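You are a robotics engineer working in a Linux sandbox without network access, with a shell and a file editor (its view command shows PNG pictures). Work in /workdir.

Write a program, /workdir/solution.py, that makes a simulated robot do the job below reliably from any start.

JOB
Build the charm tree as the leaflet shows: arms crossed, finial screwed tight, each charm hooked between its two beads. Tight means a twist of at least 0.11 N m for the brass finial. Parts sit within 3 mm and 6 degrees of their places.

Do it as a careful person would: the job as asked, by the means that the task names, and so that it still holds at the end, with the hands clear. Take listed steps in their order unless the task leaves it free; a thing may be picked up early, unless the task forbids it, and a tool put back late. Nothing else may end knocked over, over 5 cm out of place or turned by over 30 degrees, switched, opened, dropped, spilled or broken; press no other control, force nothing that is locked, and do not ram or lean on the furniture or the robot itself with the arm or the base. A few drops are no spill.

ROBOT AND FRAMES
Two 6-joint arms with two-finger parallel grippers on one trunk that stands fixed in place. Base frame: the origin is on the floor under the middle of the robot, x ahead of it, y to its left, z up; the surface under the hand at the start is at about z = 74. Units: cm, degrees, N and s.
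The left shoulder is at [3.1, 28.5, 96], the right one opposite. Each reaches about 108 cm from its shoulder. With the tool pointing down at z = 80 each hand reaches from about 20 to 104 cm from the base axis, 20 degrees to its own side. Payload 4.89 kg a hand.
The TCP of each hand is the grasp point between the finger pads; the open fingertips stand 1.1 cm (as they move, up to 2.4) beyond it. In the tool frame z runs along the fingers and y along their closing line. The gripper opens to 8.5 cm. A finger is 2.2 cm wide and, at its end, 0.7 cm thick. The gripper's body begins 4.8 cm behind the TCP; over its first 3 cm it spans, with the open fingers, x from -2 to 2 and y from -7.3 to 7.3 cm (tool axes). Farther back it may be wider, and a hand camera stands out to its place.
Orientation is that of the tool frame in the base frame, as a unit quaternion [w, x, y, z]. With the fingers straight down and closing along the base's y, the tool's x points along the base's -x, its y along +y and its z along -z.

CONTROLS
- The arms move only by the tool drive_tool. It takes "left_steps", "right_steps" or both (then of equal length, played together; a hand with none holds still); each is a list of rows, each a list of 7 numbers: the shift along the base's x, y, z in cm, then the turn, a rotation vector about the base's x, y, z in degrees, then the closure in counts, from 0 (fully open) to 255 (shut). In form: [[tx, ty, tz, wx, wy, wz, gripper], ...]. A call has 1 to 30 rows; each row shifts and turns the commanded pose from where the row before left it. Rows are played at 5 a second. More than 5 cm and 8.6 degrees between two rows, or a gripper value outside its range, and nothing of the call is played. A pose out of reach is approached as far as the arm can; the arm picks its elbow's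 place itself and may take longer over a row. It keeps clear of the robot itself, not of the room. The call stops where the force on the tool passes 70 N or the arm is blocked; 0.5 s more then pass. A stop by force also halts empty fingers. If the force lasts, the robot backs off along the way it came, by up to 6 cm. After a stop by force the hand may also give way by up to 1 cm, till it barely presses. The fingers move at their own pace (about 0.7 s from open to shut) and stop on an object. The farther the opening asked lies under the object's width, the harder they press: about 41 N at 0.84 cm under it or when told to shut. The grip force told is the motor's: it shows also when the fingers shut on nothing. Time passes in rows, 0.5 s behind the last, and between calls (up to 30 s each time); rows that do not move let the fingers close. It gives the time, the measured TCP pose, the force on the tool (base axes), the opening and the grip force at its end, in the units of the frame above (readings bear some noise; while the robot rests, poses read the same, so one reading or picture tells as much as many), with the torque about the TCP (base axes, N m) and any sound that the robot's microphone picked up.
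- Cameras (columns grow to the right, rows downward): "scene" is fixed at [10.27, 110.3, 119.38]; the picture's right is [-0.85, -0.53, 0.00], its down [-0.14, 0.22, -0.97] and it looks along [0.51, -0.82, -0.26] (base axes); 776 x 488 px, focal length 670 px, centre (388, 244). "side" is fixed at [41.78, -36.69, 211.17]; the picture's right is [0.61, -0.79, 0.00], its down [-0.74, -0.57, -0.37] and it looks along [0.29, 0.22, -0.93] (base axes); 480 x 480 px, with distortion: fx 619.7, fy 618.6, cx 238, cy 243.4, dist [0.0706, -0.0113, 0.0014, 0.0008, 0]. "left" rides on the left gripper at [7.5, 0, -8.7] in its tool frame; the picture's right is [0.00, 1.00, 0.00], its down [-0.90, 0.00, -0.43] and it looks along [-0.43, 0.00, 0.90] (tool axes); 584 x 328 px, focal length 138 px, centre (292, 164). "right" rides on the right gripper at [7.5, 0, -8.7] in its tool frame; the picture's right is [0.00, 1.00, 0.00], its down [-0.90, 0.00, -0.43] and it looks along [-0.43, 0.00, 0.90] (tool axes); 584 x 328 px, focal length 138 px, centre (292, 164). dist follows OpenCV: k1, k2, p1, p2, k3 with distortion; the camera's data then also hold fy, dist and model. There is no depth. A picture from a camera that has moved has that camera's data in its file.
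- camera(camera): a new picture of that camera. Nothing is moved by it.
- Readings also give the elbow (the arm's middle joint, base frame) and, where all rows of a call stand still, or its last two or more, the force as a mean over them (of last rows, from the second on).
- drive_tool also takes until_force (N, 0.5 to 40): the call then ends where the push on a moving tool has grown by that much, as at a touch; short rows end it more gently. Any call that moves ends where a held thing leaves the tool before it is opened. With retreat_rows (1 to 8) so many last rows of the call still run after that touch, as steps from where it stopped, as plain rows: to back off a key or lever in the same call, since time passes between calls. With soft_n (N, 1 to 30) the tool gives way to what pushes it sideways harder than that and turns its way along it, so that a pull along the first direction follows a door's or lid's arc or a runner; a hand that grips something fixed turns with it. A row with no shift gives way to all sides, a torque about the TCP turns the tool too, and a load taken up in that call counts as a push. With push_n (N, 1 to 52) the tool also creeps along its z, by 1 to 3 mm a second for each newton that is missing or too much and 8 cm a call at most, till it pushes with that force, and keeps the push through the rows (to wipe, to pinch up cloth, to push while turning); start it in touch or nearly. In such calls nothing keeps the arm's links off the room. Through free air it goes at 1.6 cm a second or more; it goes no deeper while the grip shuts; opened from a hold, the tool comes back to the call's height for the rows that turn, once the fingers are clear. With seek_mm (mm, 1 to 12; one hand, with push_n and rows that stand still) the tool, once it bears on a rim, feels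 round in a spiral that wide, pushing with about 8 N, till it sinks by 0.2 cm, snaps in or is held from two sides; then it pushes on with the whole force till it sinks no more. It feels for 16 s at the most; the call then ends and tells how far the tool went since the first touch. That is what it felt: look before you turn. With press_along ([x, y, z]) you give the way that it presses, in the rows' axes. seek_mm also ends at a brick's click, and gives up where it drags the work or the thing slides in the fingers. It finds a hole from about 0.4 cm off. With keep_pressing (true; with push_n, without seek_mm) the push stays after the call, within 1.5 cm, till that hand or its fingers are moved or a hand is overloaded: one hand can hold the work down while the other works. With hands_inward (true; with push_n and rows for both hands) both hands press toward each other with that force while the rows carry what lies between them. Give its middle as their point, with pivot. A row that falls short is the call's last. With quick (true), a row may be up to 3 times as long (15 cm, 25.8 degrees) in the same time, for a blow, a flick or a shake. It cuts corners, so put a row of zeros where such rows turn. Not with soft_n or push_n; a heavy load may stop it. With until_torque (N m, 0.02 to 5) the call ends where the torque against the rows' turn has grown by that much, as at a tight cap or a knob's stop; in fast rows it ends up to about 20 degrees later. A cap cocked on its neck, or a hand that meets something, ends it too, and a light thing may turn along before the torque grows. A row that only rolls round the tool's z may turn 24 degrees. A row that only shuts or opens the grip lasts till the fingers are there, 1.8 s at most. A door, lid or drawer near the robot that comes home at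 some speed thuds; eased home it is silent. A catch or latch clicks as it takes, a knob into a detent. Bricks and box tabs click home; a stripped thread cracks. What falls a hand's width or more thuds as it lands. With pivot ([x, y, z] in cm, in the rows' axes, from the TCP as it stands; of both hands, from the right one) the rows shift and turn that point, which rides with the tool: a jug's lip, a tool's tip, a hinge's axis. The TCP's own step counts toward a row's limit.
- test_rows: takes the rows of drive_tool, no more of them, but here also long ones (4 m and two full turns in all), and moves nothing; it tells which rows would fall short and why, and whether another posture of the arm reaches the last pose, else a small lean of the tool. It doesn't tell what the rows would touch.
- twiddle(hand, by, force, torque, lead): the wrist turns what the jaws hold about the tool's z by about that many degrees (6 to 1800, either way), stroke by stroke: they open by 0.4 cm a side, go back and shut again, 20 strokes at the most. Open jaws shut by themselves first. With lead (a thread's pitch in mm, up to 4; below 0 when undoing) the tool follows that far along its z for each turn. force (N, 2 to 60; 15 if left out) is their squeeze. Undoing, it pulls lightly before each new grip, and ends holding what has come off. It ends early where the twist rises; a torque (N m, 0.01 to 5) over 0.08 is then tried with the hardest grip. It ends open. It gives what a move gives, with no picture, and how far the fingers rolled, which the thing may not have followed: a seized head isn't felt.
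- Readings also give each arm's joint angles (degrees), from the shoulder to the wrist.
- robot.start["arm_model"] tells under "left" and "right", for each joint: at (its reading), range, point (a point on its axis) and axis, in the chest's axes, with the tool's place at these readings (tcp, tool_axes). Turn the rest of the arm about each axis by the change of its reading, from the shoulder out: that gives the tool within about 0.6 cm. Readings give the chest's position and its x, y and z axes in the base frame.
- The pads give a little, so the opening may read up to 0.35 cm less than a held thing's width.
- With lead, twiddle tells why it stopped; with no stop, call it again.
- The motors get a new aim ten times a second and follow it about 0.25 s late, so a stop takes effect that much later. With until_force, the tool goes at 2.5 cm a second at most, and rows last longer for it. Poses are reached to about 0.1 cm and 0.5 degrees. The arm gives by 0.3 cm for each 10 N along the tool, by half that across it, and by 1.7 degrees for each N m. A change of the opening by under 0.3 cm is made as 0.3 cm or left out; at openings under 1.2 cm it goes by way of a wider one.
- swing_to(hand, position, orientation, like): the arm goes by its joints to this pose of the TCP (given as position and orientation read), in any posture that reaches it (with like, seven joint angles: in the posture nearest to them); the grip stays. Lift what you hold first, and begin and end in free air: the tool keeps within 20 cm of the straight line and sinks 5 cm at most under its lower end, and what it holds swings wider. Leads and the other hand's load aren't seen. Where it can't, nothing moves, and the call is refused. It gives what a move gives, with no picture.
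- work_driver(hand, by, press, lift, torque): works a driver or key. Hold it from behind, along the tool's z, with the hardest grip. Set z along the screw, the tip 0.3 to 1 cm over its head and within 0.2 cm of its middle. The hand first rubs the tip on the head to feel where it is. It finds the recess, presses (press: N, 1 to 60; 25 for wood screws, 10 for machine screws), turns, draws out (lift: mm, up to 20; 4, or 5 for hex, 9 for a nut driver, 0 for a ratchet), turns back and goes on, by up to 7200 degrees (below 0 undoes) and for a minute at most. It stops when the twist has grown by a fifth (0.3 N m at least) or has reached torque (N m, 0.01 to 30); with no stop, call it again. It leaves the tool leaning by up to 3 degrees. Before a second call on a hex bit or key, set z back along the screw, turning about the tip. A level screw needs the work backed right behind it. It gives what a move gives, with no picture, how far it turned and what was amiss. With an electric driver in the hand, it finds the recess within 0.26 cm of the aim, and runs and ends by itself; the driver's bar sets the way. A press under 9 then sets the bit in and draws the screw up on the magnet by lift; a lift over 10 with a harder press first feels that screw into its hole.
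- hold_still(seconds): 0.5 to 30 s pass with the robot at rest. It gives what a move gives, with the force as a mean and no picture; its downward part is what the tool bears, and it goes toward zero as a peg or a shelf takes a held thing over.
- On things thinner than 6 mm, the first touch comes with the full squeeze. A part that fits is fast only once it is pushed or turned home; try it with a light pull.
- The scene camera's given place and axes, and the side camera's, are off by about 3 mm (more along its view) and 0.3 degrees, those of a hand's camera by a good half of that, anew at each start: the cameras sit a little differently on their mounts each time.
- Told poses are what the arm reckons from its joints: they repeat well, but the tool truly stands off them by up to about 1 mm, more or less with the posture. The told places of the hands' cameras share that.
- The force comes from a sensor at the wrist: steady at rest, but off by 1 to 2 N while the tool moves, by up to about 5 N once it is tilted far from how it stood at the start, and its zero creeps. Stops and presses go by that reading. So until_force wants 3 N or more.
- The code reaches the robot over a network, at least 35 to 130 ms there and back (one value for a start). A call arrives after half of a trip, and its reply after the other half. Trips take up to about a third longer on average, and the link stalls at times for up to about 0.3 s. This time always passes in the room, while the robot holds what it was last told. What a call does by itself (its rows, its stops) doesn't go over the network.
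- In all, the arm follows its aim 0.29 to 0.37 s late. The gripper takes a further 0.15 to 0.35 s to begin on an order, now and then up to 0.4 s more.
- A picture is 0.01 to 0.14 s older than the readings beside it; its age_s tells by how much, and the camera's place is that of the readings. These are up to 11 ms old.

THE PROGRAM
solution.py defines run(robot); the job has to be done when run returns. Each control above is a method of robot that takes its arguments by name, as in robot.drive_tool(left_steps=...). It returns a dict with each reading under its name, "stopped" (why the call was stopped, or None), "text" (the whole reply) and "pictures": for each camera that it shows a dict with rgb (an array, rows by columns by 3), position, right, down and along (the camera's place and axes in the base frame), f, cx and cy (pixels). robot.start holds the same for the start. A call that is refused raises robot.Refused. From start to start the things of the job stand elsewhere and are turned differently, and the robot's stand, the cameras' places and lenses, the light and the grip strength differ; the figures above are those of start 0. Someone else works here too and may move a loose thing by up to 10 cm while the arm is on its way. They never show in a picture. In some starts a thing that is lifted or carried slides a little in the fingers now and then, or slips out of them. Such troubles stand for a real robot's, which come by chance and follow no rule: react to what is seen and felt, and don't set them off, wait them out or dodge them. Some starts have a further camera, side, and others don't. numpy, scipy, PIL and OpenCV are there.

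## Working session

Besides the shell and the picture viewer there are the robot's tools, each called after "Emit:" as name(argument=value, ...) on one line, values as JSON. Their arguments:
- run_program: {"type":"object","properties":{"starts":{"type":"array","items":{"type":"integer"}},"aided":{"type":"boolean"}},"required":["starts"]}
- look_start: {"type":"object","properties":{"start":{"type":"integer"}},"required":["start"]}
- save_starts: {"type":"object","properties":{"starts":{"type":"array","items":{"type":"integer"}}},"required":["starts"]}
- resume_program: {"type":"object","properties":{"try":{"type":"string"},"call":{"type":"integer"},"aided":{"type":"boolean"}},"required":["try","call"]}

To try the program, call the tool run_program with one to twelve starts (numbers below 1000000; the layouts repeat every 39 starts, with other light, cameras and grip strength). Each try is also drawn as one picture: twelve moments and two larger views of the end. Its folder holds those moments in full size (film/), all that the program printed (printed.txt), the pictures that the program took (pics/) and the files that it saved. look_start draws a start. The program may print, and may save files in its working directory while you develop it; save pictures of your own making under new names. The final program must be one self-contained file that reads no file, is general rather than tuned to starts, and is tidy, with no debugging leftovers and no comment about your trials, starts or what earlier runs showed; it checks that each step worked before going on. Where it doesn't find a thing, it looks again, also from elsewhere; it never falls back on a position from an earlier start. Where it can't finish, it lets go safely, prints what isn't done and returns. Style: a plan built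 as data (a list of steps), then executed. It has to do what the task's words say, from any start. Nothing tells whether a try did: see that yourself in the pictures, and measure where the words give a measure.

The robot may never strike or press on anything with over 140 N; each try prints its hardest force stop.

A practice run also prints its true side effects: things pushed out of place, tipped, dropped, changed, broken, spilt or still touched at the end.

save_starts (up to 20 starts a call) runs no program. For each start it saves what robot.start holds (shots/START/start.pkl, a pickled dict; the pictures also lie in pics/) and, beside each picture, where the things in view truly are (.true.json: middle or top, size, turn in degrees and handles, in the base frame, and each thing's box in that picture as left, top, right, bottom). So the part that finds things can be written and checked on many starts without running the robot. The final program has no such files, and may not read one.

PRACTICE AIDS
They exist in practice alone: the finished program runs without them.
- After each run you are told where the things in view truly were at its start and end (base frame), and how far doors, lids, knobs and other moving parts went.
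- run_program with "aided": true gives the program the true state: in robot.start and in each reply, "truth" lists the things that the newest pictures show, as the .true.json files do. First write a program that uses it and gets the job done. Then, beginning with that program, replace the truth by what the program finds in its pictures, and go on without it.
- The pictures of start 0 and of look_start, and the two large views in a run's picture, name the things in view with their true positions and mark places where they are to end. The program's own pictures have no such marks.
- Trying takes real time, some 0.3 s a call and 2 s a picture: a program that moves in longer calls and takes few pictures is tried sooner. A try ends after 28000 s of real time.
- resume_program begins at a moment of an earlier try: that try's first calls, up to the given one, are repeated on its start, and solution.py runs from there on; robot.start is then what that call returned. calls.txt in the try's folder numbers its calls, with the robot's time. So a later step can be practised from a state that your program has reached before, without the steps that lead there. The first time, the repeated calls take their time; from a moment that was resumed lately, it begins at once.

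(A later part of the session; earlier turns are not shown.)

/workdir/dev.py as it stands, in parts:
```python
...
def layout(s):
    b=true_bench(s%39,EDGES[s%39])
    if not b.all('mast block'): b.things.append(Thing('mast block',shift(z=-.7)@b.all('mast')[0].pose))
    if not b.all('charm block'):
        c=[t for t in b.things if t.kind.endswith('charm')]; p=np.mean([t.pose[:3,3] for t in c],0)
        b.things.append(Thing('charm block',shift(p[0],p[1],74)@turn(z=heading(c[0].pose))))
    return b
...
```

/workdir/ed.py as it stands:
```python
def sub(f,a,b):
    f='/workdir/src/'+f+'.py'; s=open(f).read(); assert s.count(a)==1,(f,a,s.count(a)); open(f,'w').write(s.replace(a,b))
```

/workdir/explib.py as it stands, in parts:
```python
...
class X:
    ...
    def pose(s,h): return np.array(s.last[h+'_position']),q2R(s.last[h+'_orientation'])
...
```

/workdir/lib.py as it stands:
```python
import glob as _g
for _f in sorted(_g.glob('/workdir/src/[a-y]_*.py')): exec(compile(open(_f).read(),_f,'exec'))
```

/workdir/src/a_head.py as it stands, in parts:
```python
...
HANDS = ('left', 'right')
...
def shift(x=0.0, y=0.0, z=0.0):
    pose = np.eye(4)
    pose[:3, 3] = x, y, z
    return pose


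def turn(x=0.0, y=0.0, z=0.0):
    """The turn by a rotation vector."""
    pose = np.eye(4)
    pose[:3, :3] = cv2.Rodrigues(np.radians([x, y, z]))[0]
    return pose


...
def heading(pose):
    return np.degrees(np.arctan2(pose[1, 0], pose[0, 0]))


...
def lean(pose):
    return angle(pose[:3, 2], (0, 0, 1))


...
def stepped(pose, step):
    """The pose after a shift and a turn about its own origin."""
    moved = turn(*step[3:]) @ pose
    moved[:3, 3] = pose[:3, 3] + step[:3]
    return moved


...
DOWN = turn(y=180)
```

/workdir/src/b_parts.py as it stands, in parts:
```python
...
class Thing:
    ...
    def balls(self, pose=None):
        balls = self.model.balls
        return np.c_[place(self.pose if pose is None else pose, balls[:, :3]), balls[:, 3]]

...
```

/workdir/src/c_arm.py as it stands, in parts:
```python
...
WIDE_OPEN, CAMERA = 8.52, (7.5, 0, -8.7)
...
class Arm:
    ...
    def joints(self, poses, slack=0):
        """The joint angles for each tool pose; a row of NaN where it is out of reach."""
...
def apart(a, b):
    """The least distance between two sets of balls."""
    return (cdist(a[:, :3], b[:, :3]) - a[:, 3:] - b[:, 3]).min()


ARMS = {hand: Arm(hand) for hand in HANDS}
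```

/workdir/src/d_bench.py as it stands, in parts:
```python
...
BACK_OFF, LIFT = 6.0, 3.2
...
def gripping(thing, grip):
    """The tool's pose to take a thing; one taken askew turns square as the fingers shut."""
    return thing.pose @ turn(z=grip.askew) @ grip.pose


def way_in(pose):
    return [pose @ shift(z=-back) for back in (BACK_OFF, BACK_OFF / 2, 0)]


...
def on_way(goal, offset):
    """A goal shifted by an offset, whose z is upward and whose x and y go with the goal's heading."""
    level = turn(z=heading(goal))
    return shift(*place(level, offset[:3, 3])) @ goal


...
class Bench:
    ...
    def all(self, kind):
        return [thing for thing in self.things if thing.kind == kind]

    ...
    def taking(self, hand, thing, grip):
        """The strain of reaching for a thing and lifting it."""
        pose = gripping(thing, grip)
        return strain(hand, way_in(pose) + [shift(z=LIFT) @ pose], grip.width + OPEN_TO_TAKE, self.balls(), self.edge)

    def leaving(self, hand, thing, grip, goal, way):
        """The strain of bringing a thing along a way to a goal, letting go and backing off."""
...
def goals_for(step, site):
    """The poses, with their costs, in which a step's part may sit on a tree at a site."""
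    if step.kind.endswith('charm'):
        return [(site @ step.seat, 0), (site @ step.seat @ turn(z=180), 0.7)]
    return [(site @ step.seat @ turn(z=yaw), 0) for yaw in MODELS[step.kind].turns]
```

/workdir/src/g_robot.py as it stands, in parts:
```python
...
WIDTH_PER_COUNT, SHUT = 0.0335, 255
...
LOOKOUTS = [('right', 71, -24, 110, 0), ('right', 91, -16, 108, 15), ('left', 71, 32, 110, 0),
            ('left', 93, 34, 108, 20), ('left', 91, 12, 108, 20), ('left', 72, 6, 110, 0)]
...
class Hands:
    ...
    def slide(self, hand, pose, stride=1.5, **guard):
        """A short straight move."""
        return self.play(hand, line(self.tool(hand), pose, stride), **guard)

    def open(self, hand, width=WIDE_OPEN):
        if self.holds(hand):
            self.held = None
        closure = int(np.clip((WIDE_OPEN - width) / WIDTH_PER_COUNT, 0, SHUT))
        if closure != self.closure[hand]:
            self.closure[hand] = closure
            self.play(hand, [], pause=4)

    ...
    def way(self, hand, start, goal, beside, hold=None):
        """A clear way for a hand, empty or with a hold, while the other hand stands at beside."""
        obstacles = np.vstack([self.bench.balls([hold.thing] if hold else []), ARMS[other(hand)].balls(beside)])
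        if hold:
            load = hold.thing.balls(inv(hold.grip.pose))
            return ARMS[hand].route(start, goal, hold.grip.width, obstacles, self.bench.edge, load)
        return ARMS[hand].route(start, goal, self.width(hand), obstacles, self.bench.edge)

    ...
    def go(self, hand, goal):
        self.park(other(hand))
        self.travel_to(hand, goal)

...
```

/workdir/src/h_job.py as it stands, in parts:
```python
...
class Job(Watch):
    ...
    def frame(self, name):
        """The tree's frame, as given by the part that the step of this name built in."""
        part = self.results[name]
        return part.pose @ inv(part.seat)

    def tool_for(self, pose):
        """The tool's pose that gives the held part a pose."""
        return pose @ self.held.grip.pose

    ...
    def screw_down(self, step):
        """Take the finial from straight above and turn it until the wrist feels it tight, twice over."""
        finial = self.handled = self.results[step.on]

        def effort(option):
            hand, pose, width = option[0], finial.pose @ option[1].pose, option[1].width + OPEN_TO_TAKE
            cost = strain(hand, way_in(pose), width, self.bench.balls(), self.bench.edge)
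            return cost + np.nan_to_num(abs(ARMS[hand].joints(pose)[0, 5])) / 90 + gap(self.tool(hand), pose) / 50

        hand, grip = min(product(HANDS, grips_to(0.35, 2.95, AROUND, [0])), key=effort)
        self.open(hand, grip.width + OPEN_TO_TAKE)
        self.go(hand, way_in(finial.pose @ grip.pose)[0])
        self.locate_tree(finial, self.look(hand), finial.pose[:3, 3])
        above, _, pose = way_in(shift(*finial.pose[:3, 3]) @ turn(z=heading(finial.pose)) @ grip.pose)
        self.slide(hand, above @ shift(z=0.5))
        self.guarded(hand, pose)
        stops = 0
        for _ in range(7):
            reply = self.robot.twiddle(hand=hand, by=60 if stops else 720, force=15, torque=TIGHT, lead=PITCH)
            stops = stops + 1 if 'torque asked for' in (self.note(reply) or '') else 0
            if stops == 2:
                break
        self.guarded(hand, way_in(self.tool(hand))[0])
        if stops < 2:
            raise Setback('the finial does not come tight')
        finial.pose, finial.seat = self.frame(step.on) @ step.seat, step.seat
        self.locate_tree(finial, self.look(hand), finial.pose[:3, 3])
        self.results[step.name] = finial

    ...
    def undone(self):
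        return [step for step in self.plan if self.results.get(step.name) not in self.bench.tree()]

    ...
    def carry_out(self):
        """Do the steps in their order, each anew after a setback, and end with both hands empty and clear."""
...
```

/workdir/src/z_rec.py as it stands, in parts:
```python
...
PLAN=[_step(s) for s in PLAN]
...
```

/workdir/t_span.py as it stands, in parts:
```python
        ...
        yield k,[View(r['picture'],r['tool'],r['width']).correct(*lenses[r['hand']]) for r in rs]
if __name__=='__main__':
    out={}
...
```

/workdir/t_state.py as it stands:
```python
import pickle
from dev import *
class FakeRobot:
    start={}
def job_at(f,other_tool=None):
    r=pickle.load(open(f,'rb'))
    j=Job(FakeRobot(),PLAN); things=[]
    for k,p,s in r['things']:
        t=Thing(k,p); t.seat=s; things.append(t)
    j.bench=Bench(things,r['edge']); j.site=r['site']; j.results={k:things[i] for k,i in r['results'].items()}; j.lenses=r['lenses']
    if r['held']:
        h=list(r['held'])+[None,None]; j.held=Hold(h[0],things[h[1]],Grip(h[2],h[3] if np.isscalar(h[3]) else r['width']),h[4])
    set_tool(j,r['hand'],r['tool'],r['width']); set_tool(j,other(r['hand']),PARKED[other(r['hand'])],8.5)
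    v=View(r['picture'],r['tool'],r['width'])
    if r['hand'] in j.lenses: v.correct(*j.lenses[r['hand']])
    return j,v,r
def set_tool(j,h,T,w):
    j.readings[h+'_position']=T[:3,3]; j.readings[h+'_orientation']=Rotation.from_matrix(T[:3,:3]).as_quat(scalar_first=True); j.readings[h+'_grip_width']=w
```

Emit:
run_program(starts=[117,120,121,125,132,138,141,145,146,147,148,149], aided=true)

```text
start 117: the program ran to its end; ended at 984 s after 356 calls; force stops 0; side effects: none; picture: runs/018_start117/film.png
truly, at the start (base frame, cm): round black foot middle [82.2, -1.1, 75.8], turned -90.0 degrees; red mast middle [87.4, 13.2, 85.8], turned -62.0 degrees; beaded arm middle [69.3, 27.1, 74.7], turned -95.0 degrees; beaded arm middle [84.3, 32.3, 74.7], turned -104.0 degrees; red spacer middle [78.8, 12.2, 76.0], turned 34.0 degrees; yellow pouch charm middle [78.1, -14.2, 79.9], turned -83.0 degrees; yellow pouch charm middle [72.1, -23.0, 79.9], turned -83.0 degrees; red ball charm middle [64.2, -15.9, 79.9], turned -83.0 degrees; red ball charm middle [85.1, -13.4, 79.9], turned -83.0 degrees; green pouch charm middle [79.1, -22.1, 79.9], turned -83.0 degrees; green pouch charm middle [71.2, -15.0, 79.9], turned -83.0 degrees; blue ball charm middle [65.2, -23.8, 79.9], turned -83.0 degrees; blue ball charm middle [86.0, -21.3, 79.9], turned -83.0 degrees; brass finial middle [103.8, 29.1, 75.7], turned -91.0 degrees; charm block middle [75.1, -18.6, 75.5], turned -83.0 degrees
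truly, at the end (base frame, cm): round black foot middle [68.0, 0.0, 75.8], turned -90.0 degrees; red mast middle [68.0, 0.0, 86.8], turned -90.0 degrees; beaded arm middle [68.0, -0.1, 96.2], turned -90.0 degrees; beaded arm middle [68.0, 0.0, 90.8], turned -180.0 degrees; red spacer middle [68.0, 0.0, 93.5], turned 19.0 degrees; yellow pouch charm middle [73.5, 0.1, 85.9], turned 90.0 degrees; yellow pouch charm middle [62.4, 0.0, 85.9], turned 90.0 degrees; red ball charm middle [56.8, -0.1, 85.9], turned 90.0 degrees; red ball charm middle [79.2, -0.2, 85.9], turned -89.0 degrees; green pouch charm middle [68.2, 5.6, 91.3], turned 0.0 degrees; green pouch charm middle [67.9, -5.6, 91.3], turned 0.0 degrees; blue ball charm middle [68.2, -11.3, 91.3], turned 0.0 degrees; blue ball charm middle [68.1, 11.2, 91.3], turned 0.0 degrees; brass finial middle [68.0, 0.0, 98.6], turned 95.0 degrees
upper arm: the arm has slipped out
The charm tree is built.

start 120: the program ran to its end; ended at 882 s after 320 calls; force stops 0; side effects: none; picture: runs/018_start120/film.png
truly, at the start (base frame, cm): round black foot middle [81.6, -0.8, 75.8], turned -124.0 degrees; red mast middle [104.3, 12.6, 85.8], turned -81.0 degrees; beaded arm middle [82.3, 29.6, 74.7], turned -83.0 degrees; beaded arm middle [72.7, 31.1, 74.7], turned -92.0 degrees; red spacer middle [102.1, 22.6, 76.0], turned 174.0 degrees; yellow pouch charm middle [83.7, -17.4, 79.9], turned -94.0 degrees; yellow pouch charm middle [76.2, -24.9, 79.9], turned -94.0 degrees; red ball charm middle [69.7, -16.5, 79.9], turned -94.0 degrees; red ball charm middle [90.7, -17.9, 79.9], turned -94.0 degrees; green pouch charm middle [83.2, -25.4, 79.9], turned -94.0 degrees; green pouch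 charm middle [76.7, -16.9, 79.9], turned -94.0 degrees; blue ball charm middle [69.2, -24.5, 79.9], turned -94.0 degrees; blue ball charm middle [90.2, -25.9, 79.9], turned -94.0 degrees; brass finial middle [93.5, 28.6, 75.7], turned -95.0 degrees; charm block middle [80.0, -21.2, 75.5], turned -94.0 degrees
truly, at the end (base frame, cm): round black foot middle [72.5, 4.5, 75.8], turned -135.0 degrees; red mast middle [72.5, 4.5, 86.8], turned -136.0 degrees; beaded arm middle [72.5, 4.5, 90.8], turned -137.0 degrees; beaded arm middle [72.5, 4.5, 96.2], turned -47.0 degrees; red spacer middle [72.5, 4.5, 93.5], turned 51.0 degrees; yellow pouch charm middle [76.8, 8.2, 85.9], turned -47.0 degrees; yellow pouch charm middle [68.3, 0.8, 85.9], turned -47.0 degrees; red ball charm middle [80.7, 12.2, 85.9], turned 133.0 degrees; red ball charm middle [64.2, -3.2, 85.9], turned -47.0 degrees; green pouch charm middle [76.5, 0.5, 91.3], turned 43.0 degrees; green pouch charm middle [68.8, 8.7, 91.3], turned 43.0 degrees; blue ball charm middle [80.3, -3.7, 91.3], turned 43.0 degrees; blue ball charm middle [65.0, 12.7, 91.3], turned 43.0 degrees; brass finial middle [72.5, 4.5, 98.6], turned -149.0 degrees
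The charm tree is built.

start 121: the program ran to its end; ended at 847 s after 317 calls; force stops 0; side effects: none; picture: runs/018_start121/film.png
truly, at the start (base frame, cm): round black foot middle [79.6, 2.1, 75.8], turned -162.0 degrees; red mast middle [107.7, 14.3, 85.8], turned -87.0 degrees; beaded arm middle [69.8, 28.7, 74.7], turned -85.0 degrees; beaded arm middle [77.8, 31.2, 74.7], turned -103.0 degrees; red spacer middle [100.7, 24.3, 76.0], turned -157.0 degrees; yellow pouch charm middle [88.0, -20.2, 79.9], turned -96.0 degrees; yellow pouch charm middle [80.1, -27.3, 79.9], turned -96.0 degrees; red ball charm middle [74.1, -18.6, 79.9], turned -96.0 degrees; red ball charm middle [94.9, -20.9, 79.9], turned -96.0 degrees; green pouch charm middle [87.1, -28.1, 79.9], turned -96.0 degrees; green pouch charm middle [81.0, -19.4, 79.9], turned -96.0 degrees; blue ball charm middle [73.2, -26.6, 79.9], turned -96.0 degrees; blue ball charm middle [94.1, -28.9, 79.9], turned -96.0 degrees; brass finial middle [86.5, 33.9, 75.7], turned -97.0 degrees; charm block middle [84.1, -23.8, 75.5], turned -96.0 degrees
truly, at the end (base frame, cm): round black foot middle [72.9, 0.0, 75.8], turned -135.0 degrees; red mast middle [73.0, 0.0, 86.8], turned -135.0 degrees; beaded arm middle [73.0, 0.0, 96.2], turned -136.0 degrees; beaded arm middle [72.9, 0.0, 90.8], turned -46.0 degrees; red spacer middle [73.0, 0.0, 93.5], turned 114.0 degrees; yellow pouch charm middle [69.1, 4.2, 85.9], turned -136.0 degrees; yellow pouch charm middle [77.0, -4.0, 85.9], turned -136.0 degrees; red ball charm middle [65.0, 8.2, 85.9], turned -136.0 degrees; red ball charm middle [80.7, -8.2, 85.9], turned 44.0 degrees; green pouch charm middle [77.1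, 3.8, 91.3], turned -46.0 degrees; green pouch charm middle [69.1, -3.9, 91.3], turned 134.0 degrees; blue ball charm middle [65.0, -7.7, 91.3], turned 134.0 degrees; blue ball charm middle [81.0, 7.7, 91.3], turned -46.0 degrees; brass finial middle [73.0, 0.0, 98.6], turned -169.0 degrees
The charm tree is built.

start 125: the program ran to its end; ended at 847 s after 314 calls; force stops 0; side effects: none; picture: runs/018_start125/film.png
truly, at the start (base frame, cm): round black foot middle [70.4, 4.9, 75.8], turned -75.0 degrees; red mast middle [98.7, 19.5, 85.8], turned -106.0 degrees; beaded arm middle [68.3, 32.4, 74.7], turned -97.0 degrees; beaded arm middle [84.3, 24.2, 74.7], turned -81.0 degrees; red spacer middle [92.0, 45.1, 76.0], turned 16.0 degrees; yellow pouch charm middle [84.1, -10.0, 79.9], turned -94.0 degrees; yellow pouch charm middle [76.5, -17.5, 79.9], turned -94.0 degrees; red ball charm middle [70.1, -9.0, 79.9], turned -94.0 degrees; red ball charm middle [91.0, -10.5, 79.9], turned -94.0 degrees; green pouch charm middle [83.5, -18.0, 79.9], turned -94.0 degrees; green pouch charm middle [77.1, -9.5, 79.9], turned -94.0 degrees; blue ball charm middle [69.5, -16.9, 79.9], turned -94.0 degrees; blue ball charm middle [90.4, -18.5, 79.9], turned -94.0 degrees; brass finial middle [100.7, 31.3, 75.7], turned 80.0 degrees
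truly, at the end (base frame, cm): round black foot middle [68.0, 5.9, 75.8], turned -45.0 degrees; red mast middle [68.0, 5.9, 86.8], turned -135.0 degrees; beaded arm middle [68.0, 5.9, 96.2], turned -46.0 degrees; beaded arm middle [68.0, 5.9, 90.8], turned -135.0 degrees; red spacer middle [68.0, 5.9, 93.5], turned -15.0 degrees; yellow pouch charm middle [63.9, 1.9, 85.9], turned -46.0 degrees; yellow pouch charm middle [72.1, 9.8, 85.9], turned 134.0 degrees; red ball charm middle [76.1, 13.8, 85.9], turned 135.0 degrees; red ball charm middle [60.0, -1.8, 85.9], turned 135.0 degrees; green pouch charm middle [64.2, 9.9, 91.3], turned 44.0 degrees; green pouch charm middle [72.1, 1.9, 91.3], turned 44.0 degrees; blue ball charm middle [60.2, 13.9, 91.3], turned 45.0 degrees; blue ball charm middle [76.0, -2.1, 91.3], turned 44.0 degrees; brass finial middle [68.0, 5.9, 98.6], turned -89.0 degrees
The charm tree is built.

start 132: the program ran to its end; ended at 939 s after 350 calls; force stops 0; side effects: none; picture: runs/018_start132/film.png
truly, at the start (base frame, cm): round black foot middle [73.9, 2.2, 75.8], turned 80.0 degrees; red mast middle [88.9, 15.2, 85.8], turned -78.0 degrees; beaded arm middle [68.9, 29.1, 74.7], turned -86.0 degrees; beaded arm middle [79.3, 28.2, 74.7], turned -101.0 degrees; red spacer middle [93.4, 0.9, 76.0], turned 36.0 degrees; yellow pouch charm middle [80.1, -18.8, 79.9], turned -64.0 degrees; yellow pouch charm middle [77.4, -29.1, 79.9], turned -64.0 degrees; red ball charm middle [67.6, -25.0, 79.9], turned -64.0 degrees; red ball charm middle [86.4, -15.7, 79.9], turned -64.0 degrees; green pouch charm middle [83.7, -26.0, 79.9], turned -64.0 degrees; green pouch charm middle [73.8, -21.9, 79.9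], turned -64.0 degrees; blue ball charm middle [71.1, -32.2, 79.9], turned -64.0 degrees; blue ball charm middle [89.9, -22.9, 79.9], turned -64.0 degrees; brass finial middle [89.9, 28.7, 75.7], turned -156.0 degrees; charm block middle [78.8, -23.9, 75.5], turned -64.0 degrees; mast block middle [88.9, 15.2, 75.3], turned -78.0 degrees
truly, at the end (base frame, cm): round black foot middle [68.1, 4.5, 75.8], turned 90.0 degrees; red mast middle [68.1, 4.5, 86.8], turned -89.0 degrees; beaded arm middle [68.1, 4.5, 96.2], turned -90.0 degrees; beaded arm middle [68.0, 4.5, 90.8], turned -179.0 degrees; red spacer middle [68.1, 4.5, 93.5], turned -88.0 degrees; yellow pouch charm middle [62.5, 4.6, 85.9], turned 90.0 degrees; yellow pouch charm middle [73.7, 4.6, 85.9], turned 91.0 degrees; red ball charm middle [57.0, 4.5, 85.9], turned 91.0 degrees; red ball charm middle [79.2, 4.7, 85.9], turned 91.0 degrees; green pouch charm middle [68.1, 10.1, 91.3], turned 1.0 degrees; green pouch charm middle [68.2, -1.2, 91.3], turned 1.0 degrees; blue ball charm middle [68.2, -6.7, 91.3], turned 1.0 degrees; blue ball charm middle [68.2, 15.7, 91.3], turned 0.0 degrees; brass finial middle [68.1, 4.5, 98.6], turned 157.0 degrees
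lower arm: the arm has slipped out
The charm tree is built.

start 138: the program ran to its end; ended at 895 s after 322 calls; force stops 0; side effects: none; picture: runs/018_start138/film.png
truly, at the start (base frame, cm): round black foot middle [81.1, 9.9, 75.8], turned -101.0 degrees; red mast middle [93.9, 29.8, 85.8], turned -100.0 degrees; beaded arm middle [71.4, 36.4, 74.7], turned -81.0 degrees; beaded arm middle [83.9, 37.2, 74.7], turned -82.0 degrees; red spacer middle [101.4, 15.8, 76.0], turned 63.0 degrees; yellow pouch charm middle [84.0, -8.3, 79.9], turned -75.0 degrees; yellow pouch charm middle [79.3, -17.8, 79.9], turned -75.0 degrees; red ball charm middle [70.5, -11.9, 79.9], turned -75.0 degrees; red ball charm middle [90.7, -6.4, 79.9], turned -75.0 degrees; green pouch charm middle [86.1, -16.0, 79.9], turned -75.0 degrees; green pouch charm middle [77.2, -10.1, 79.9], turned -75.0 degrees; blue ball charm middle [72.6, -19.7, 79.9], turned -75.0 degrees; blue ball charm middle [92.8, -14.1, 79.9], turned -75.0 degrees; brass finial middle [108.1, 30.8, 75.7], turned 113.0 degrees; charm block middle [81.7, -13.0, 75.5], turned -75.0 degrees
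truly, at the end (base frame, cm): round black foot middle [72.9, 9.1, 75.8], turned -90.0 degrees; red mast middle [72.9, 9.1, 86.8], turned -89.0 degrees; beaded arm middle [72.9, 9.1, 96.2], turned -89.0 degrees; beaded arm middle [72.9, 9.1, 90.8], turned -179.0 degrees; red spacer middle [72.9, 9.1, 93.5], turned 180.0 degrees; yellow pouch charm middle [78.5, 9.2, 85.9], turned 91.0 degrees; yellow pouch charm middle [67.2, 8.9, 85.9], turned 91.0 degrees; red ball charm middle [84.1, 9.4, 85.9], turned 91.0 degrees; red ball charm middle [61.8, 9.1, 85.9], turned -90.0 degrees; green pouch charm middle [73.0, 14.7, 91.3], turned 1.0 degrees; green pouch charm middle [72.8, 3.5, 91.3], turned 1.0 degrees; blue ball charm middle [73.2, -2.1, 91.3], turned 1.0 degrees; blue ball charm middle [72.8, 20.2, 91.3], turned 1.0 degrees; brass finial middle [72.9, 9.1, 98.6], turned -11.0 degrees
The charm tree is built.

start 141: the program ran to its end; ended at 296 s after 126 calls; force stops 0; side effects: none; picture: runs/018_start141/film.png
truly, at the start (base frame, cm): round black foot middle [86.0, 0.0, 75.8], turned -81.0 degrees; red mast middle [107.4, 11.3, 85.8], turned -69.0 degrees; beaded arm middle [73.0, 33.7, 74.7], turned -83.0 degrees; beaded arm middle [81.4, 31.8, 74.7], turned -91.0 degrees; red spacer middle [92.0, 20.0, 76.0], turned -90.0 degrees; yellow pouch charm middle [87.8, -17.0, 79.9], turned -95.0 degrees; yellow pouch charm middle [80.1, -24.3, 79.9], turned -95.0 degrees; red ball charm middle [73.8, -15.7, 79.9], turned -95.0 degrees; red ball charm middle [94.8, -17.6, 79.9], turned -95.0 degrees; green pouch charm middle [87.1, -24.9, 79.9], turned -95.0 degrees; green pouch charm middle [80.8, -16.3, 79.9], turned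 -95.0 degrees; blue ball charm middle [73.1, -23.7, 79.9], turned -95.0 degrees; blue ball charm middle [94.0, -25.6, 79.9], turned -95.0 degrees; brass finial middle [91.0, 37.1, 75.7], turned -63.0 degrees; charm block middle [83.9, -20.6, 75.5], turned -95.0 degrees
truly, at the end (base frame, cm): round black foot middle [73.0, -0.1, 75.8], turned -45.0 degrees; red mast middle [107.4, 11.3, 85.8], turned -69.0 degrees; beaded arm middle [73.0, 33.7, 74.7], turned -83.0 degrees; beaded arm middle [81.4, 31.8, 74.7], turned -91.0 degrees; red spacer middle [92.0, 20.0, 76.0], turned -90.0 degrees; yellow pouch charm middle [87.8, -17.0, 79.9], turned -95.0 degrees; yellow pouch charm middle [80.1, -24.3, 79.9], turned -95.0 degrees; red ball charm middle [73.8, -15.7, 79.9], turned -95.0 degrees; red ball charm middle [94.8, -17.6, 79.9], turned -95.0 degrees; green pouch charm middle [87.1, -24.9, 79.9], turned -95.0 degrees; green pouch charm middle [80.8, -16.3, 79.9], turned -95.0 degrees; blue ball charm middle [73.1, -23.7, 79.9], turned -95.0 degrees; blue ball charm middle [94.0, -25.6, 79.9], turned -95.0 degrees; brass finial middle [91.0, 37.1, 75.7], turned -63.0 degrees
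mast: no mast is seen that can be brought to its place
mast: no mast is seen that can be brought to its place
mast: no mast is seen that can be brought to its place
mast: no mast is seen that can be brought to its place
mast: no mast is seen that can be brought to its place
mast: no mast is seen that can be brought to its place
Not done: mast, lower arm, spacer, upper arm, finial, finial tight, first yellow charm, second yellow charm, first red charm, second red charm, first green charm, second green charm, first blue charm, second blue charm, inspection

start 145: the program ran to its end; ended at 922 s after 342 calls; force stops 0; side effects: none; picture: runs/018_start145/film.png
truly, at the start (base frame, cm): round black foot middle [86.0, 2.5, 75.8], turned 16.0 degrees; red mast middle [90.4, 31.6, 85.8], turned -107.0 degrees; beaded arm middle [73.1, 35.7, 74.7], turned -88.0 degrees; beaded arm middle [79.6, 29.0, 74.7], turned -89.0 degrees; red spacer middle [71.4, 6.4, 76.0], turned 133.0 degrees; yellow pouch charm middle [85.9, -15.9, 79.9], turned -106.0 degrees; yellow pouch charm middle [77.0, -21.6, 79.9], turned -106.0 degrees; red ball charm middle [72.5, -12.0, 79.9], turned -106.0 degrees; red ball charm middle [92.6, -17.8, 79.9], turned -106.0 degrees; green pouch charm middle [83.7, -23.6, 79.9], turned -106.0 degrees; green pouch charm middle [79.2, -13.9, 79.9], turned -106.0 degrees; blue ball charm middle [70.2, -19.7, 79.9], turned -106.0 degrees; blue ball charm middle [90.4, -25.5, 79.9], turned -106.0 degrees; brass finial middle [98.3, 33.6, 75.7], turned -85.0 degrees; charm block middle [81.4, -18.8, 75.5], turned -106.0 degrees; mast block middle [90.4, 31.6, 75.3], turned -107.0 degrees
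truly, at the end (base frame, cm): round black foot middle [73.0, 3.0, 75.8], turned 45.0 degrees; red mast middle [73.0, 3.0, 86.8], turned -136.0 degrees; beaded arm middle [73.0, 3.0, 96.2], turned -47.0 degrees; beaded arm middle [73.0, 3.0, 90.8], turned -137.0 degrees; red spacer middle [73.0, 3.0, 93.5], turned 125.0 degrees; yellow pouch charm middle [68.9, -0.9, 85.9], turned -47.0 degrees; yellow pouch charm middle [77.4, 6.9, 85.9], turned 133.0 degrees; red ball charm middle [81.4, 10.7, 85.9], turned 133.0 degrees; red ball charm middle [64.7, -4.6, 85.9], turned 133.0 degrees; green pouch charm middle [69.3, 7.2, 91.3], turned 44.0 degrees; green pouch charm middle [77.0, -1.0, 91.3], turned 43.0 degrees; blue ball charm middle [65.5, 11.2, 91.3], turned 43.0 degrees; blue ball charm middle [80.9, -5.1, 91.3], turned 43.0 degrees; brass finial middle [73.0, 3.0, 98.6], turned 139.0 degrees
The charm tree is built.

start 146: the program ran to its end; ended at 924 s after 340 calls; force stops 0; side effects: none; picture: runs/018_start146/film.png
truly, at the start (base frame, cm): round black foot middle [78.0, 10.7, 75.8], turned -170.0 degrees; red mast middle [93.6, 25.7, 85.8], turned -117.0 degrees; beaded arm middle [64.6, 22.7, 74.7], turned -80.0 degrees; beaded arm middle [81.3, 38.3, 74.7], turned -91.0 degrees; red spacer middle [102.2, 39.9, 76.0], turned 22.0 degrees; yellow pouch charm middle [81.0, -9.1, 79.9], turned -107.0 degrees; yellow pouch charm middle [72.0, -14.7, 79.9], turned -107.0 degrees; red ball charm middle [67.6, -5.1, 79.9], turned -107.0 degrees; red ball charm middle [87.7, -11.1, 79.9], turned -107.0 degrees; green pouch charm middle [78.7, -16.7, 79.9], turned -107.0 degrees; green pouch charm middle [74.3,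 -7.1, 79.9], turned -107.0 degrees; blue ball charm middle [65.3, -12.7, 79.9], turned -107.0 degrees; blue ball charm middle [85.4, -18.7, 79.9], turned -107.0 degrees; brass finial middle [86.6, 35.0, 75.7], turned -58.0 degrees; charm block middle [76.5, -11.9, 75.5], turned -107.0 degrees; mast block middle [93.6, 25.7, 75.3], turned -117.0 degrees
truly, at the end (base frame, cm): round black foot middle [78.4, 13.6, 75.8], turned -135.0 degrees; red mast middle [78.4, 13.6, 86.8], turned -137.0 degrees; beaded arm middle [78.4, 13.5, 96.2], turned -47.0 degrees; beaded arm middle [78.4, 13.6, 90.8], turned -136.0 degrees; red spacer middle [78.4, 13.5, 93.5], turned -85.0 degrees; yellow pouch charm middle [82.5, 17.2, 85.9], turned 134.0 degrees; yellow pouch charm middle [74.3, 9.8, 85.9], turned 134.0 degrees; red ball charm middle [86.4, 21.3, 85.9], turned 134.0 degrees; red ball charm middle [70.3, 5.8, 85.9], turned 134.0 degrees; green pouch charm middle [82.3, 9.6, 91.3], turned -137.0 degrees; green pouch charm middle [74.6, 17.8, 91.3], turned 42.0 degrees; blue ball charm middle [70.8, 21.8, 91.3], turned 43.0 degrees; blue ball charm middle [86.0, 5.2, 91.3], turned -137.0 degrees; brass finial middle [78.4, 13.6, 98.6], turned -111.0 degrees
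foot: the foot is not where it should be
The charm tree is built.

start 147: the program ran to its end; ended at 884 s after 333 calls; force stops 0; side effects: none; picture: runs/018_start147/film.png
truly, at the start (base frame, cm): round black foot middle [85.4, 2.9, 75.8], turned 79.0 degrees; red mast middle [93.6, 25.5, 85.8], turned -59.0 degrees; beaded arm middle [65.4, 29.0, 74.7], turned -98.0 degrees; beaded arm middle [77.7, 29.7, 74.7], turned -90.0 degrees; red spacer middle [70.2, 11.8, 76.0], turned 38.0 degrees; yellow pouch charm middle [84.6, -18.5, 79.9], turned -98.0 degrees; yellow pouch charm middle [76.6, -25.4, 79.9], turned -98.0 degrees; red ball charm middle [70.8, -16.5, 79.9], turned -98.0 degrees; red ball charm middle [91.6, -19.4, 79.9], turned -98.0 degrees; green pouch charm middle [83.5, -26.4, 79.9], turned -98.0 degrees; green pouch charm middle [77.7, -17.5, 79.9], turned -98.0 degrees; blue ball charm middle [69.6, -24.4, 79.9], turned -98.0 degrees; blue ball charm middle [90.4, -27.4, 79.9], turned -98.0 degrees; brass finial middle [85.0, 39.1, 75.7], turned 2.0 degrees; charm block middle [80.6, -21.9, 75.5], turned -98.0 degrees
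truly, at the end (base frame, cm): round black foot middle [67.9, 0.1, 75.8], turned 45.0 degrees; red mast middle [67.9, 0.1, 86.8], turned -135.0 degrees; beaded arm middle [67.9, 0.1, 96.2], turned -135.0 degrees; beaded arm middle [67.9, 0.0, 90.8], turned -45.0 degrees; red spacer middle [67.9, 0.1, 93.5], turned 22.0 degrees; yellow pouch charm middle [63.9, 3.9, 85.9], turned -134.0 degrees; yellow pouch charm middle [71.8, -4.0, 85.9], turned -135.0 degrees; red ball charm middle [59.9, 8.0, 85.9], turned -134.0 degrees; red ball charm middle [75.7, -8.1, 85.9], turned -134.0 degrees; green pouch charm middle [71.9, 3.9, 91.3], turned -45.0 degrees; green pouch charm middle [63.8, -3.7, 91.3], turned 135.0 degrees; blue ball charm middle [59.9, -7.6, 91.3], turned 135.0 degrees; blue ball charm middle [75.7, 7.9, 91.3], turned -45.0 degrees; brass finial middle [67.9, 0.1, 98.6], turned -63.0 degrees
foot: the foot is not where it should be
The charm tree is built.

start 148: the program ran to its end; ended at 837 s after 316 calls; force stops 0; side effects: none; picture: runs/018_start148/film.png
truly, at the start (base frame, cm): round black foot middle [82.0, -4.5, 75.8], turned -148.0 degrees; red mast middle [101.1, 6.4, 85.8], turned -99.0 degrees; beaded arm middle [70.9, 25.2, 74.7], turned -82.0 degrees; beaded arm middle [79.9, 23.1, 74.7], turned -79.0 degrees; red spacer middle [88.0, 27.6, 76.0], turned -32.0 degrees; yellow pouch charm middle [83.4, -24.0, 79.9], turned -77.0 degrees; yellow pouch charm middle [78.5, -33.4, 79.9], turned -77.0 degrees; red ball charm middle [69.8, -27.2, 79.9], turned -77.0 degrees; red ball charm middle [90.3, -22.4, 79.9], turned -77.0 degrees; green pouch charm middle [85.3, -31.8, 79.9], turned -77.0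 degrees; green pouch charm middle [76.6, -25.6, 79.9], turned -77.0 degrees; blue ball charm middle [71.6, -35.0, 79.9], turned -77.0 degrees; blue ball charm middle [92.1, -30.2, 79.9], turned -77.0 degrees; brass finial middle [107.1, 28.0, 75.7], turned 106.0 degrees; charm block middle [80.9, -28.7, 75.5], turned -77.0 degrees
truly, at the end (base frame, cm): round black foot middle [73.0, -4.6, 75.8], turned -135.0 degrees; red mast middle [73.0, -4.5, 86.8], turned -134.0 degrees; beaded arm middle [73.0, -4.5, 96.2], turned -135.0 degrees; beaded arm middle [73.0, -4.5, 90.8], turned -44.0 degrees; red spacer middle [73.0, -4.5, 93.5], turned -61.0 degrees; yellow pouch charm middle [69.2, -0.5, 85.9], turned -135.0 degrees; yellow pouch charm middle [77.1, -8.5, 85.9], turned -134.0 degrees; red ball charm middle [80.9, -12.5, 85.9], turned -134.0 degrees; red ball charm middle [65.2, 3.4, 85.9], turned -134.0 degrees; green pouch charm middle [77.1, -0.4, 91.3], turned 136.0 degrees; green pouch charm middle [69.2, -8.5, 91.3], turned 135.0 degrees; blue ball charm middle [65.1, -12.5, 91.3], turned 136.0 degrees; blue ball charm middle [80.9, 3.3, 91.3], turned -45.0 degrees; brass finial middle [73.0, -4.5, 98.6], turned -17.0 degrees
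The charm tree is built.

start 149: the program ran to its end; ended at 928 s after 353 calls; force stops 0; side effects: none; picture: runs/018_start149/film.png
truly, at the start (base frame, cm): round black foot middle [90.5, 10.1, 75.8], turned -174.0 degrees; red mast middle [82.6, 24.4, 85.8], turned -97.0 degrees; beaded arm middle [67.5, 28.2, 74.7], turned -96.0 degrees; beaded arm middle [73.8, 25.6, 74.7], turned -89.0 degrees; red spacer middle [93.7, 31.4, 76.0], turned -17.0 degrees; yellow pouch charm middle [82.7, -14.9, 79.9], turned -123.0 degrees; yellow pouch charm middle [72.4, -17.8, 79.9], turned -123.0 degrees; red ball charm middle [70.9, -7.3, 79.9], turned -123.0 degrees; red ball charm middle [88.5, -18.7, 79.9], turned -123.0 degrees; green pouch charm middle [78.3, -21.6, 79.9], turned -123.0 degrees; green pouch charm middle [76.8, -11.1, 79.9], turned -123.0 degrees; blue ball charm middle [66.6, -14.0, 79.9], turned -123.0 degrees; blue ball charm middle [84.2, -25.4, 79.9], turned -123.0 degrees; brass finial middle [86.4, 37.0, 75.7], turned -178.0 degrees; charm block middle [77.5, -16.3, 75.5], turned -123.0 degrees; mast block middle [82.6, 24.4, 75.3], turned -97.0 degrees
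truly, at the end (base frame, cm): round black foot middle [72.4, 4.6, 75.8], turned 135.0 degrees; red mast middle [72.4, 4.6, 86.8], turned -135.0 degrees; beaded arm middle [72.4, 4.7, 96.2], turned -46.0 degrees; beaded arm middle [72.4, 4.6, 90.8], turned -135.0 degrees; red spacer middle [72.4, 4.7, 93.5], turned -33.0 degrees; yellow pouch charm middle [68.2, 0.8, 85.9], turned 135.0 degrees; yellow pouch charm middle [76.4, 8.8, 85.9], turned 135.0 degrees; red ball charm middle [80.2, 12.4, 85.9], turned 135.0 degrees; red ball charm middle [64.1, -3.2, 85.9], turned 136.0 degrees; green pouch charm middle [68.5, 8.7, 91.3], turned 45.0 degrees; green pouch charm middle [76.5, 0.7, 91.3], turned 44.0 degrees; blue ball charm middle [64.7, 12.8, 91.3], turned 45.0 degrees; blue ball charm middle [80.3, -3.3, 91.3], turned 45.0 degrees; brass finial middle [72.4, 4.6, 98.6], turned 125.0 degrees
finial: the finial has slipped out
The charm tree is built.
```

```bash
cd /workdir && export OMP_NUM_THREADS=1; grep -vE "look_around" runs/018_start141/log.txt | cut -c1-170 | head -32; cat > t_tmp.py <<'EOF'
from t_state import *
import glob
np.set_printoptions(precision=1,suppress=True,linewidth=200)
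j,v,r=job_at(sorted(glob.glob('runs/018_start141/v*.pkl'))[-1])
for t in j.bench.things:
    if 'charm' not in t.kind: print(t.kind,t.pose[:3,3],heading(t.pose))
m=j.bench.all('mast')[0]; step=PLAN[1]; goals=goals_for(step,j.frame('foot'))
for h in HANDS:
  for g in m.model.grips:
    P=gripping(m,g); an=ARMS[h].joints(way_in(P)+[shift(z=LIFT)@P])
    if not np.isnan(an).any() or not np.isnan(ARMS[h].joints(way_in(P)+[shift(z=LIFT)@P],10)).any():
        print(h,'tilt %.0f askew %d h %.1f'%(180-lean(P),g.askew,P[2,3]),'take %.1f'%j.bench.taking(h,m,g),['%.1f'%j.bench.leaving(h,m,g,go,step.way) for go,_ in goals],an[2])
EOF
python3 t_tmp.py
```

```text
  27.2 c016 survey 16 things; tree 0 [] []
  27.2 c016 == STEP foot real 50
  27.2 c016   choose ['foot'] {} right cost 2.0 lean 0 tilt 0 1.1s
  68.9 c020 look v007 right take-new (85.9 -0.2 84.4) tilt 0
  68.9 c020   locate 1 moved (0.12 0.19 0.00) foot err (0.05 0.14 0.00) yaw 0.2 lean 0.0/0 match 0.78
  73.6 c023 look v008 right take-new (86.0 0.2 78.3) tilt 0
  73.6 c023   locate 1 moved (0.03 -0.03 0.00) foot err (0.08 0.11 0.00) yaw 0.2 lean 0.0/0 match 0.66
  76.2 c025 look v009 right take-new (86.0 0.1 78.4) tilt 0
  76.2 c025   seen (0.01 0.05 -0.02 -0.27 0.34 0.00) match 0.69 foot err (0.08 0.11 0.00) yaw 0.2 lean 0.0/0
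  78.5 c027 look v010 right take-new (86.1 0.2 81.5) tilt 1
  78.5 c027   seen (0.00 0.00 0.00 0.00 0.00 0.00) match 0.81 foot err (0.01 0.07 -0.03) yaw 0.1 lean 0.5/0
  78.5 c027   gauge (0.00 -0.00 0.00) turn -0.0 before foot err (0.01 0.07 -0.03) yaw 0.1 lean 0.5/0 after foot err (0.01 0.07 -0.03) yaw 0.1 lean 0.5/0
  78.5 c027   took foot right 4.0 F (-0.3 -0.2 -12.1)
  78.5 c027   choose ['foot'] {} right cost 1.3 lean 1 tilt 0 0.1s
  80.8 c029 look v011 right set_down-new (72.8 -0.1 80.0) tilt 0
  80.8 c029   seen (0.00 0.00 0.00 0.00 0.00 0.00) match 0.78 foot err (0.03 0.17 0.06) yaw 0.2 lean 0.4/1
  80.8 c029   gauge (0.00 -0.00 0.00) turn -0.0 before foot err (0.03 0.17 0.06) yaw 0.2 lean 0.4/1 after foot err (0.03 0.17 0.06) yaw 0.2 lean 0.4/1
  84.9 c031   stop: stopped in row 8 (right hand): FORCE | [] ('(-0.8 0.2 -10.7)', '(73.03 -0.01 74.03)', 4.0)
  90.3 c034 look v012 right set_down-new (73.0 -0.0 84.4) tilt 0
  90.3 c034   locate 1 moved (0.00 0.11 0.00) foot err (0.03 0.20 0.00) yaw -0.3 lean 0.0/0 match 0.79
  90.3 c034   set down
  90.3 c034 == STEP mast real 356
  90.3 c034   choose ['mast'] {} None 0.1s
  90.3 c034   choose ['mast'] {'rescue': True} None 0.2s
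  90.3 c034 !! FAILED mast no mast is seen that can be brought to its place
 117.2 c049 survey 16 things; tree 1 [] []
 117.2 c049 == STEP mast real 395
 117.2 c049   choose ['mast'] {} None 0.1s
 117.2 c049   choose ['mast'] {'rescue': True} None 0.2s
 117.2 c049 !! FAILED mast no mast is seen that can be brought to its place
 150.9 c064 survey 16 things; tree 1 [] []
 150.9 c064 == STEP mast real 433
foot [72.9 -0.  74. ] 44.7914270436164
mast [107.2  11.3  74.7] 21.26089060747124
arm [81.3 31.8 74. ] 89.29103233060601
arm [72.9 33.7 74. ] 97.03798313748356
mast block [107.2  11.3  74. ] 21.292200838248714
spacer [91.9 20.  74. ] 0.5841807018013179
finial [90.9 37.  74. ] 0.7572666685728984
left tilt 55 askew -10 h 85.9 take 0.8 ['inf', '1.7', '0.8', 'inf'] [ 14.6  84.3  17.9 154.3 110.9  15.5]
left tilt 62 askew -10 h 85.8 take 0.8 ['inf', 'inf', '0.8', 'inf'] [ 15.1  86.4  18.6 164.3 113.1  13.1]
left tilt 70 askew -10 h 85.5 take 1.4 ['inf', 'inf', '0.8', 'inf'] [ 15.5  92.1  12.4 172.4 115.1   9.8]
left tilt 55 askew 17 h 85.9 take 0.9 ['inf', 'inf', '1.7', '0.8'] [  0.5  84.3  16.1 142.2  50.3 -35.5]
left tilt 62 askew 17 h 85.8 take 0.9 ['inf', 'inf', 'inf', '0.8'] [ -0.3  86.4  17.  152.6  45.9 -31. ]
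left tilt 70 askew 17 h 85.5 take inf ['inf', 'inf', 'inf', '0.8'] [nan nan nan nan nan nan]
left tilt 55 askew -17 h 85.9 take 0.4 ['inf', '1.7', '0.8', 'inf'] [ 13.   80.6  25.9 160.3 104.1  10.1]
left tilt 62 askew -17 h 85.8 take 0.3 ['inf', 'inf', '0.8', 'inf'] [ 13.4  82.5  27.1 170.4 105.5   8.5]
left tilt 70 askew -17 h 85.5 take 0.5 ['inf', 'inf', '0.8', 'inf'] [ 13.7  86.7  24.2 179.9 106.8   6.3]
```

```bash
cd /workdir && export OMP_NUM_THREADS=1; python3 - <<'EOF'
from ed import sub
sub('h_job',"shift(z=LIFT) @ thing.pose @ grip.pose","shift(z=LIFT) @ gripping(thing, grip)")
EOF
cat dev.py | head -40; cat t_site.py | head -20
```

```text
from lib import *
import tools
KINDS={'round black foot':'foot','red mast':'mast','beaded arm':'arm','red spacer':'spacer','brass finial':'finial','mast block':'mast block','charm block':'charm block','yellow pouch charm':'yellow charm','red ball charm':'red charm','green pouch charm':'green charm','blue ball charm':'blue charm'}
def true_thing(t):
    k=KINDS[t['name']]; c=t['centre']; z=c[2]-t['size'][2]/2
    if k.endswith('charm'): z+=10.0
    return Thing(k,shift(c[0],c[1],z)@turn(z=t['yaw']))
def true_bench(s,edge):
    return Bench([true_thing(t) for t in tools.truth(s) if t['name'] in KINDS],edge)
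import json
EDGES={int(k):v for k,v in json.load(open('/workdir/edges.json')).items()}
def layout(s):
    b=true_bench(s%39,EDGES[s%39])
    if not b.all('mast block'): b.things.append(Thing('mast block',shift(z=-.7)@b.all('mast')[0].pose))
    if not b.all('charm block'):
        c=[t for t in b.things if t.kind.endswith('charm')]; p=np.mean([t.pose[:3,3] for t in c],0)
        b.things.append(Thing('charm block',shift(p[0],p[1],74)@turn(z=heading(c[0].pose))))
    return b
def tool_of(d,h):
    T=np.eye(4); T[:3,:3]=Rotation.from_quat(d[h+'_orientation'],scalar_first=True).as_matrix(); T[:3,3]=d[h+'_position']; return T
def overlay(v,things,k=3,box=None,gamma=.75,extra=None):
    shapes,shown=v.draw(things)
    im=cv2.resize(np.clip((v.picture['rgb']/255.)**gamma*255,0,255).astype(np.uint8),None,fx=k,fy=k,interpolation=cv2.INTER_CUBIC)
    for i,s in enumerate(shapes):
        if s.thing is not None and (shown==i).any(): cv2.polylines(im,[((s.pixels+.5)*k*16-8).astype(np.int32)],True,(0,255,255),1,cv2.LINE_AA,4)
    if extra is not None:
        for p,c in extra:
            for q in p: cv2.circle(im,tuple(((q+.5)*k).astype(int)),1,c,-1)
    if box is not None: im=im[max(0,int(box[1]*k)):int(box[3]*k),max(0,int(box[0]*k)):int(box[2]*k)]
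    return im
from dev import *
import time,sys
for s in map(int,sys.argv[1:]):
    b=layout(s); t=time.time(); site=b.choose_site(PLAN); t=time.time()-t
    if site is None: print(s,'NONE'); continue
    c=b.rehearse(PLAN,site,1e9)
    b.all('foot')[0].pose=site; b.all('foot')[0].seat=np.eye(4)
    tr=next(b.transfers(b.loose('mast'),goals_for(PLAN[1],site),PLAN[1].way),None)
    print(s,'%.0fs'%t,np.round(site[:2,3],1),round(heading(site)),'cost %.1f'%c,'aside',len(b.in_the_way(site)),'mast',None if tr is None else ('%.1f'%tr.cost,tr.hand,'tilt %.0f'%(180-lean(tr.grip.pose)),np.round(tr.grip.pose[:3,3],1),tr.grip.askew),flush=True)
```

```bash
cd /workdir && export OMP_NUM_THREADS=1; cat > t_sim.py <<'EOF'
# the planner alone, on true (and jittered) layouts, with a robot that only follows its rows
from t_state import *
import time,sys,io,contextlib
np.set_printoptions(precision=1,suppress=True,linewidth=200)
class Fake:
    class Refused(Exception): pass
    def __init__(s):
        s.T={'left':shift(64.5,15.76,105)@DOWN,'right':shift(60.65,-38.77,109)@DOWN}; s.w=dict.fromkeys(HANDS,8.5); s.rows=0; s.start=s.reply(); s.job=None
    def reply(s,stopped=None):
        r={'stopped':stopped}
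        for h in HANDS:
            r[h+'_position']=s.T[h][:3,3]; r[h+'_orientation']=Rotation.from_matrix(s.T[h][:3,:3]).as_quat(scalar_first=True); r[h+'_grip_width']=s.w[h]
        return r
    def drive_tool(s,**k):
        h='left' if 'left_steps' in k else 'right'
        for row in k[h+'_steps']:
            assert norm(row[:3])<=5 and norm(row[3:6])<=8.6
            s.T[h]=stepped(s.T[h],np.array(row[:6])); s.rows+=1
            if np.isnan(ARMS[h].joints(s.T[h],11)).any(): s.job.notes.add('reach '+s.job.undone()[0].name)
            s.w[h]=max(WIDE_OPEN-WIDTH_PER_COUNT*row[6],s.job.taking if row[6]==SHUT else 0)
        return s.reply()
    def twiddle(s,**k): return s.reply('torque asked for')
class Sim(Job):
    def look(s,hand): return None
    def locate(s,*a,**k): pass
    def gauge_grip(s,v): pass
    def seen_in_hand(s,v,guess,*a): return 1,guess
    def survey(s):
        for hand, x, y, z, tilt in LOOKOUTS: s.go(hand, shift(x, y, z) @ turn(y=-tilt) @ DOWN); s.open(hand)
    def take(s,tr):
        s.taking=tr.grip.width; s.costs.append(tr.cost); return super().take(tr)
    def sink(s,goal,way):
        s.slide(s.held.hand,s.tool_for(on_way(goal,way[-1]))); return True
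def jitter(b,rng,size):
    groups=[[t] for t in b.things if t.kind in('foot','arm','spacer','finial')]+[b.all('mast')+b.all('mast block'),b.all('charm block')+[t for t in b.things if t.kind.endswith('charm')]]
    mover=groups[rng.integers(5)]
    for g in groups:
        old=[t.pose for t in g]; c=old[0][:3,3]
        for _ in range(50):
            d=rng.normal(0,size,2) if g is not mover else (lambda a,r:r*np.array([np.cos(a),np.sin(a)]))(rng.uniform(0,7),rng.uniform(5,10))
            M=shift(*d)@shift(*c)@turn(z=rng.normal(0,4*size))@shift(*-c)
            for t,p in zip(g,old): t.pose=M@p
            B=np.vstack([t.balls() for t in g])
            if apart(B,b.balls(g))>(1.5 if g is mover else 3) and (B[:,0]-B[:,3]).min()>b.edge+1 and g[0].pose[0,3]<108.5 and norm(g[0].pose[:2,3]-(6,42))<107+100*('charm' in g[0].kind): break
        else:
            for t,p in zip(g,old): t.pose=p
def make(s):
    b=layout(s)
    if s>=39: jitter(b,np.random.default_rng(s),2.5)
    r=Fake(); j=Sim(r,PLAN); r.job=j; j.bench=b; j.notes=set(); j.costs=[]; j.taking=0
    return j
if __name__=='__main__':
  for s in eval(sys.argv[1]):
    j=make(s); t0=time.time(); out=io.StringIO()
    with contextlib.redirect_stdout(out): j.carry_out()
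    print(s,'OK' if not j.undone() else 'FAIL','%.0fs'%(time.time()-t0),'rows',j.robot.rows,'takes',len(j.costs),'max %.1f'%max(j.costs+[0]),None if j.site is None else j.site[:2,3],j.notes or '',dict(Counter(out.getvalue().splitlines())) or '',flush=True)
EOF
(nohup python3 t_sim.py "[24]+list(range(0,39,2))+list(range(40,120,2))" > v/sim_a.txt 2>&1 &); (nohup python3 t_sim.py "list(range(1,120,2))" > v/sim_b.txt 2>&1 &); sleep 420; cat v/sim_a.txt v/sim_b.txt | cut -c1-200
```

```text
24 OK 82s rows 1798 takes 14 max 5.4 [73.2  0. ]  
0 OK 49s rows 1953 takes 14 max 2.4 [71.2  3. ]  
2 OK 75s rows 1776 takes 14 max 2.2 [68.2 -3. ]  
4 OK 63s rows 1769 takes 14 max 2.6 [73.2  0. ]  
6 OK 61s rows 1802 takes 14 max 2.7 [68.2  9. ]  
8 OK 72s rows 1892 takes 14 max 3.2 [68.2  6. ]  
1 OK 49s rows 1817 takes 14 max 2.7 [73.2 -7.5]  
3 OK 59s rows 1856 takes 14 max 2.9 [72.7  4.5]  
5 OK 64s rows 1909 takes 14 max 2.5 [68.2  0. ]  
7 OK 72s rows 1800 takes 14 max 2.4 [68.2 10.5]  
9 OK 80s rows 2076 takes 15 max 3.6 [73.2  7.5]  
11 OK 85s rows 1681 takes 14 max 2.2 [68.2 -4.5]  
```

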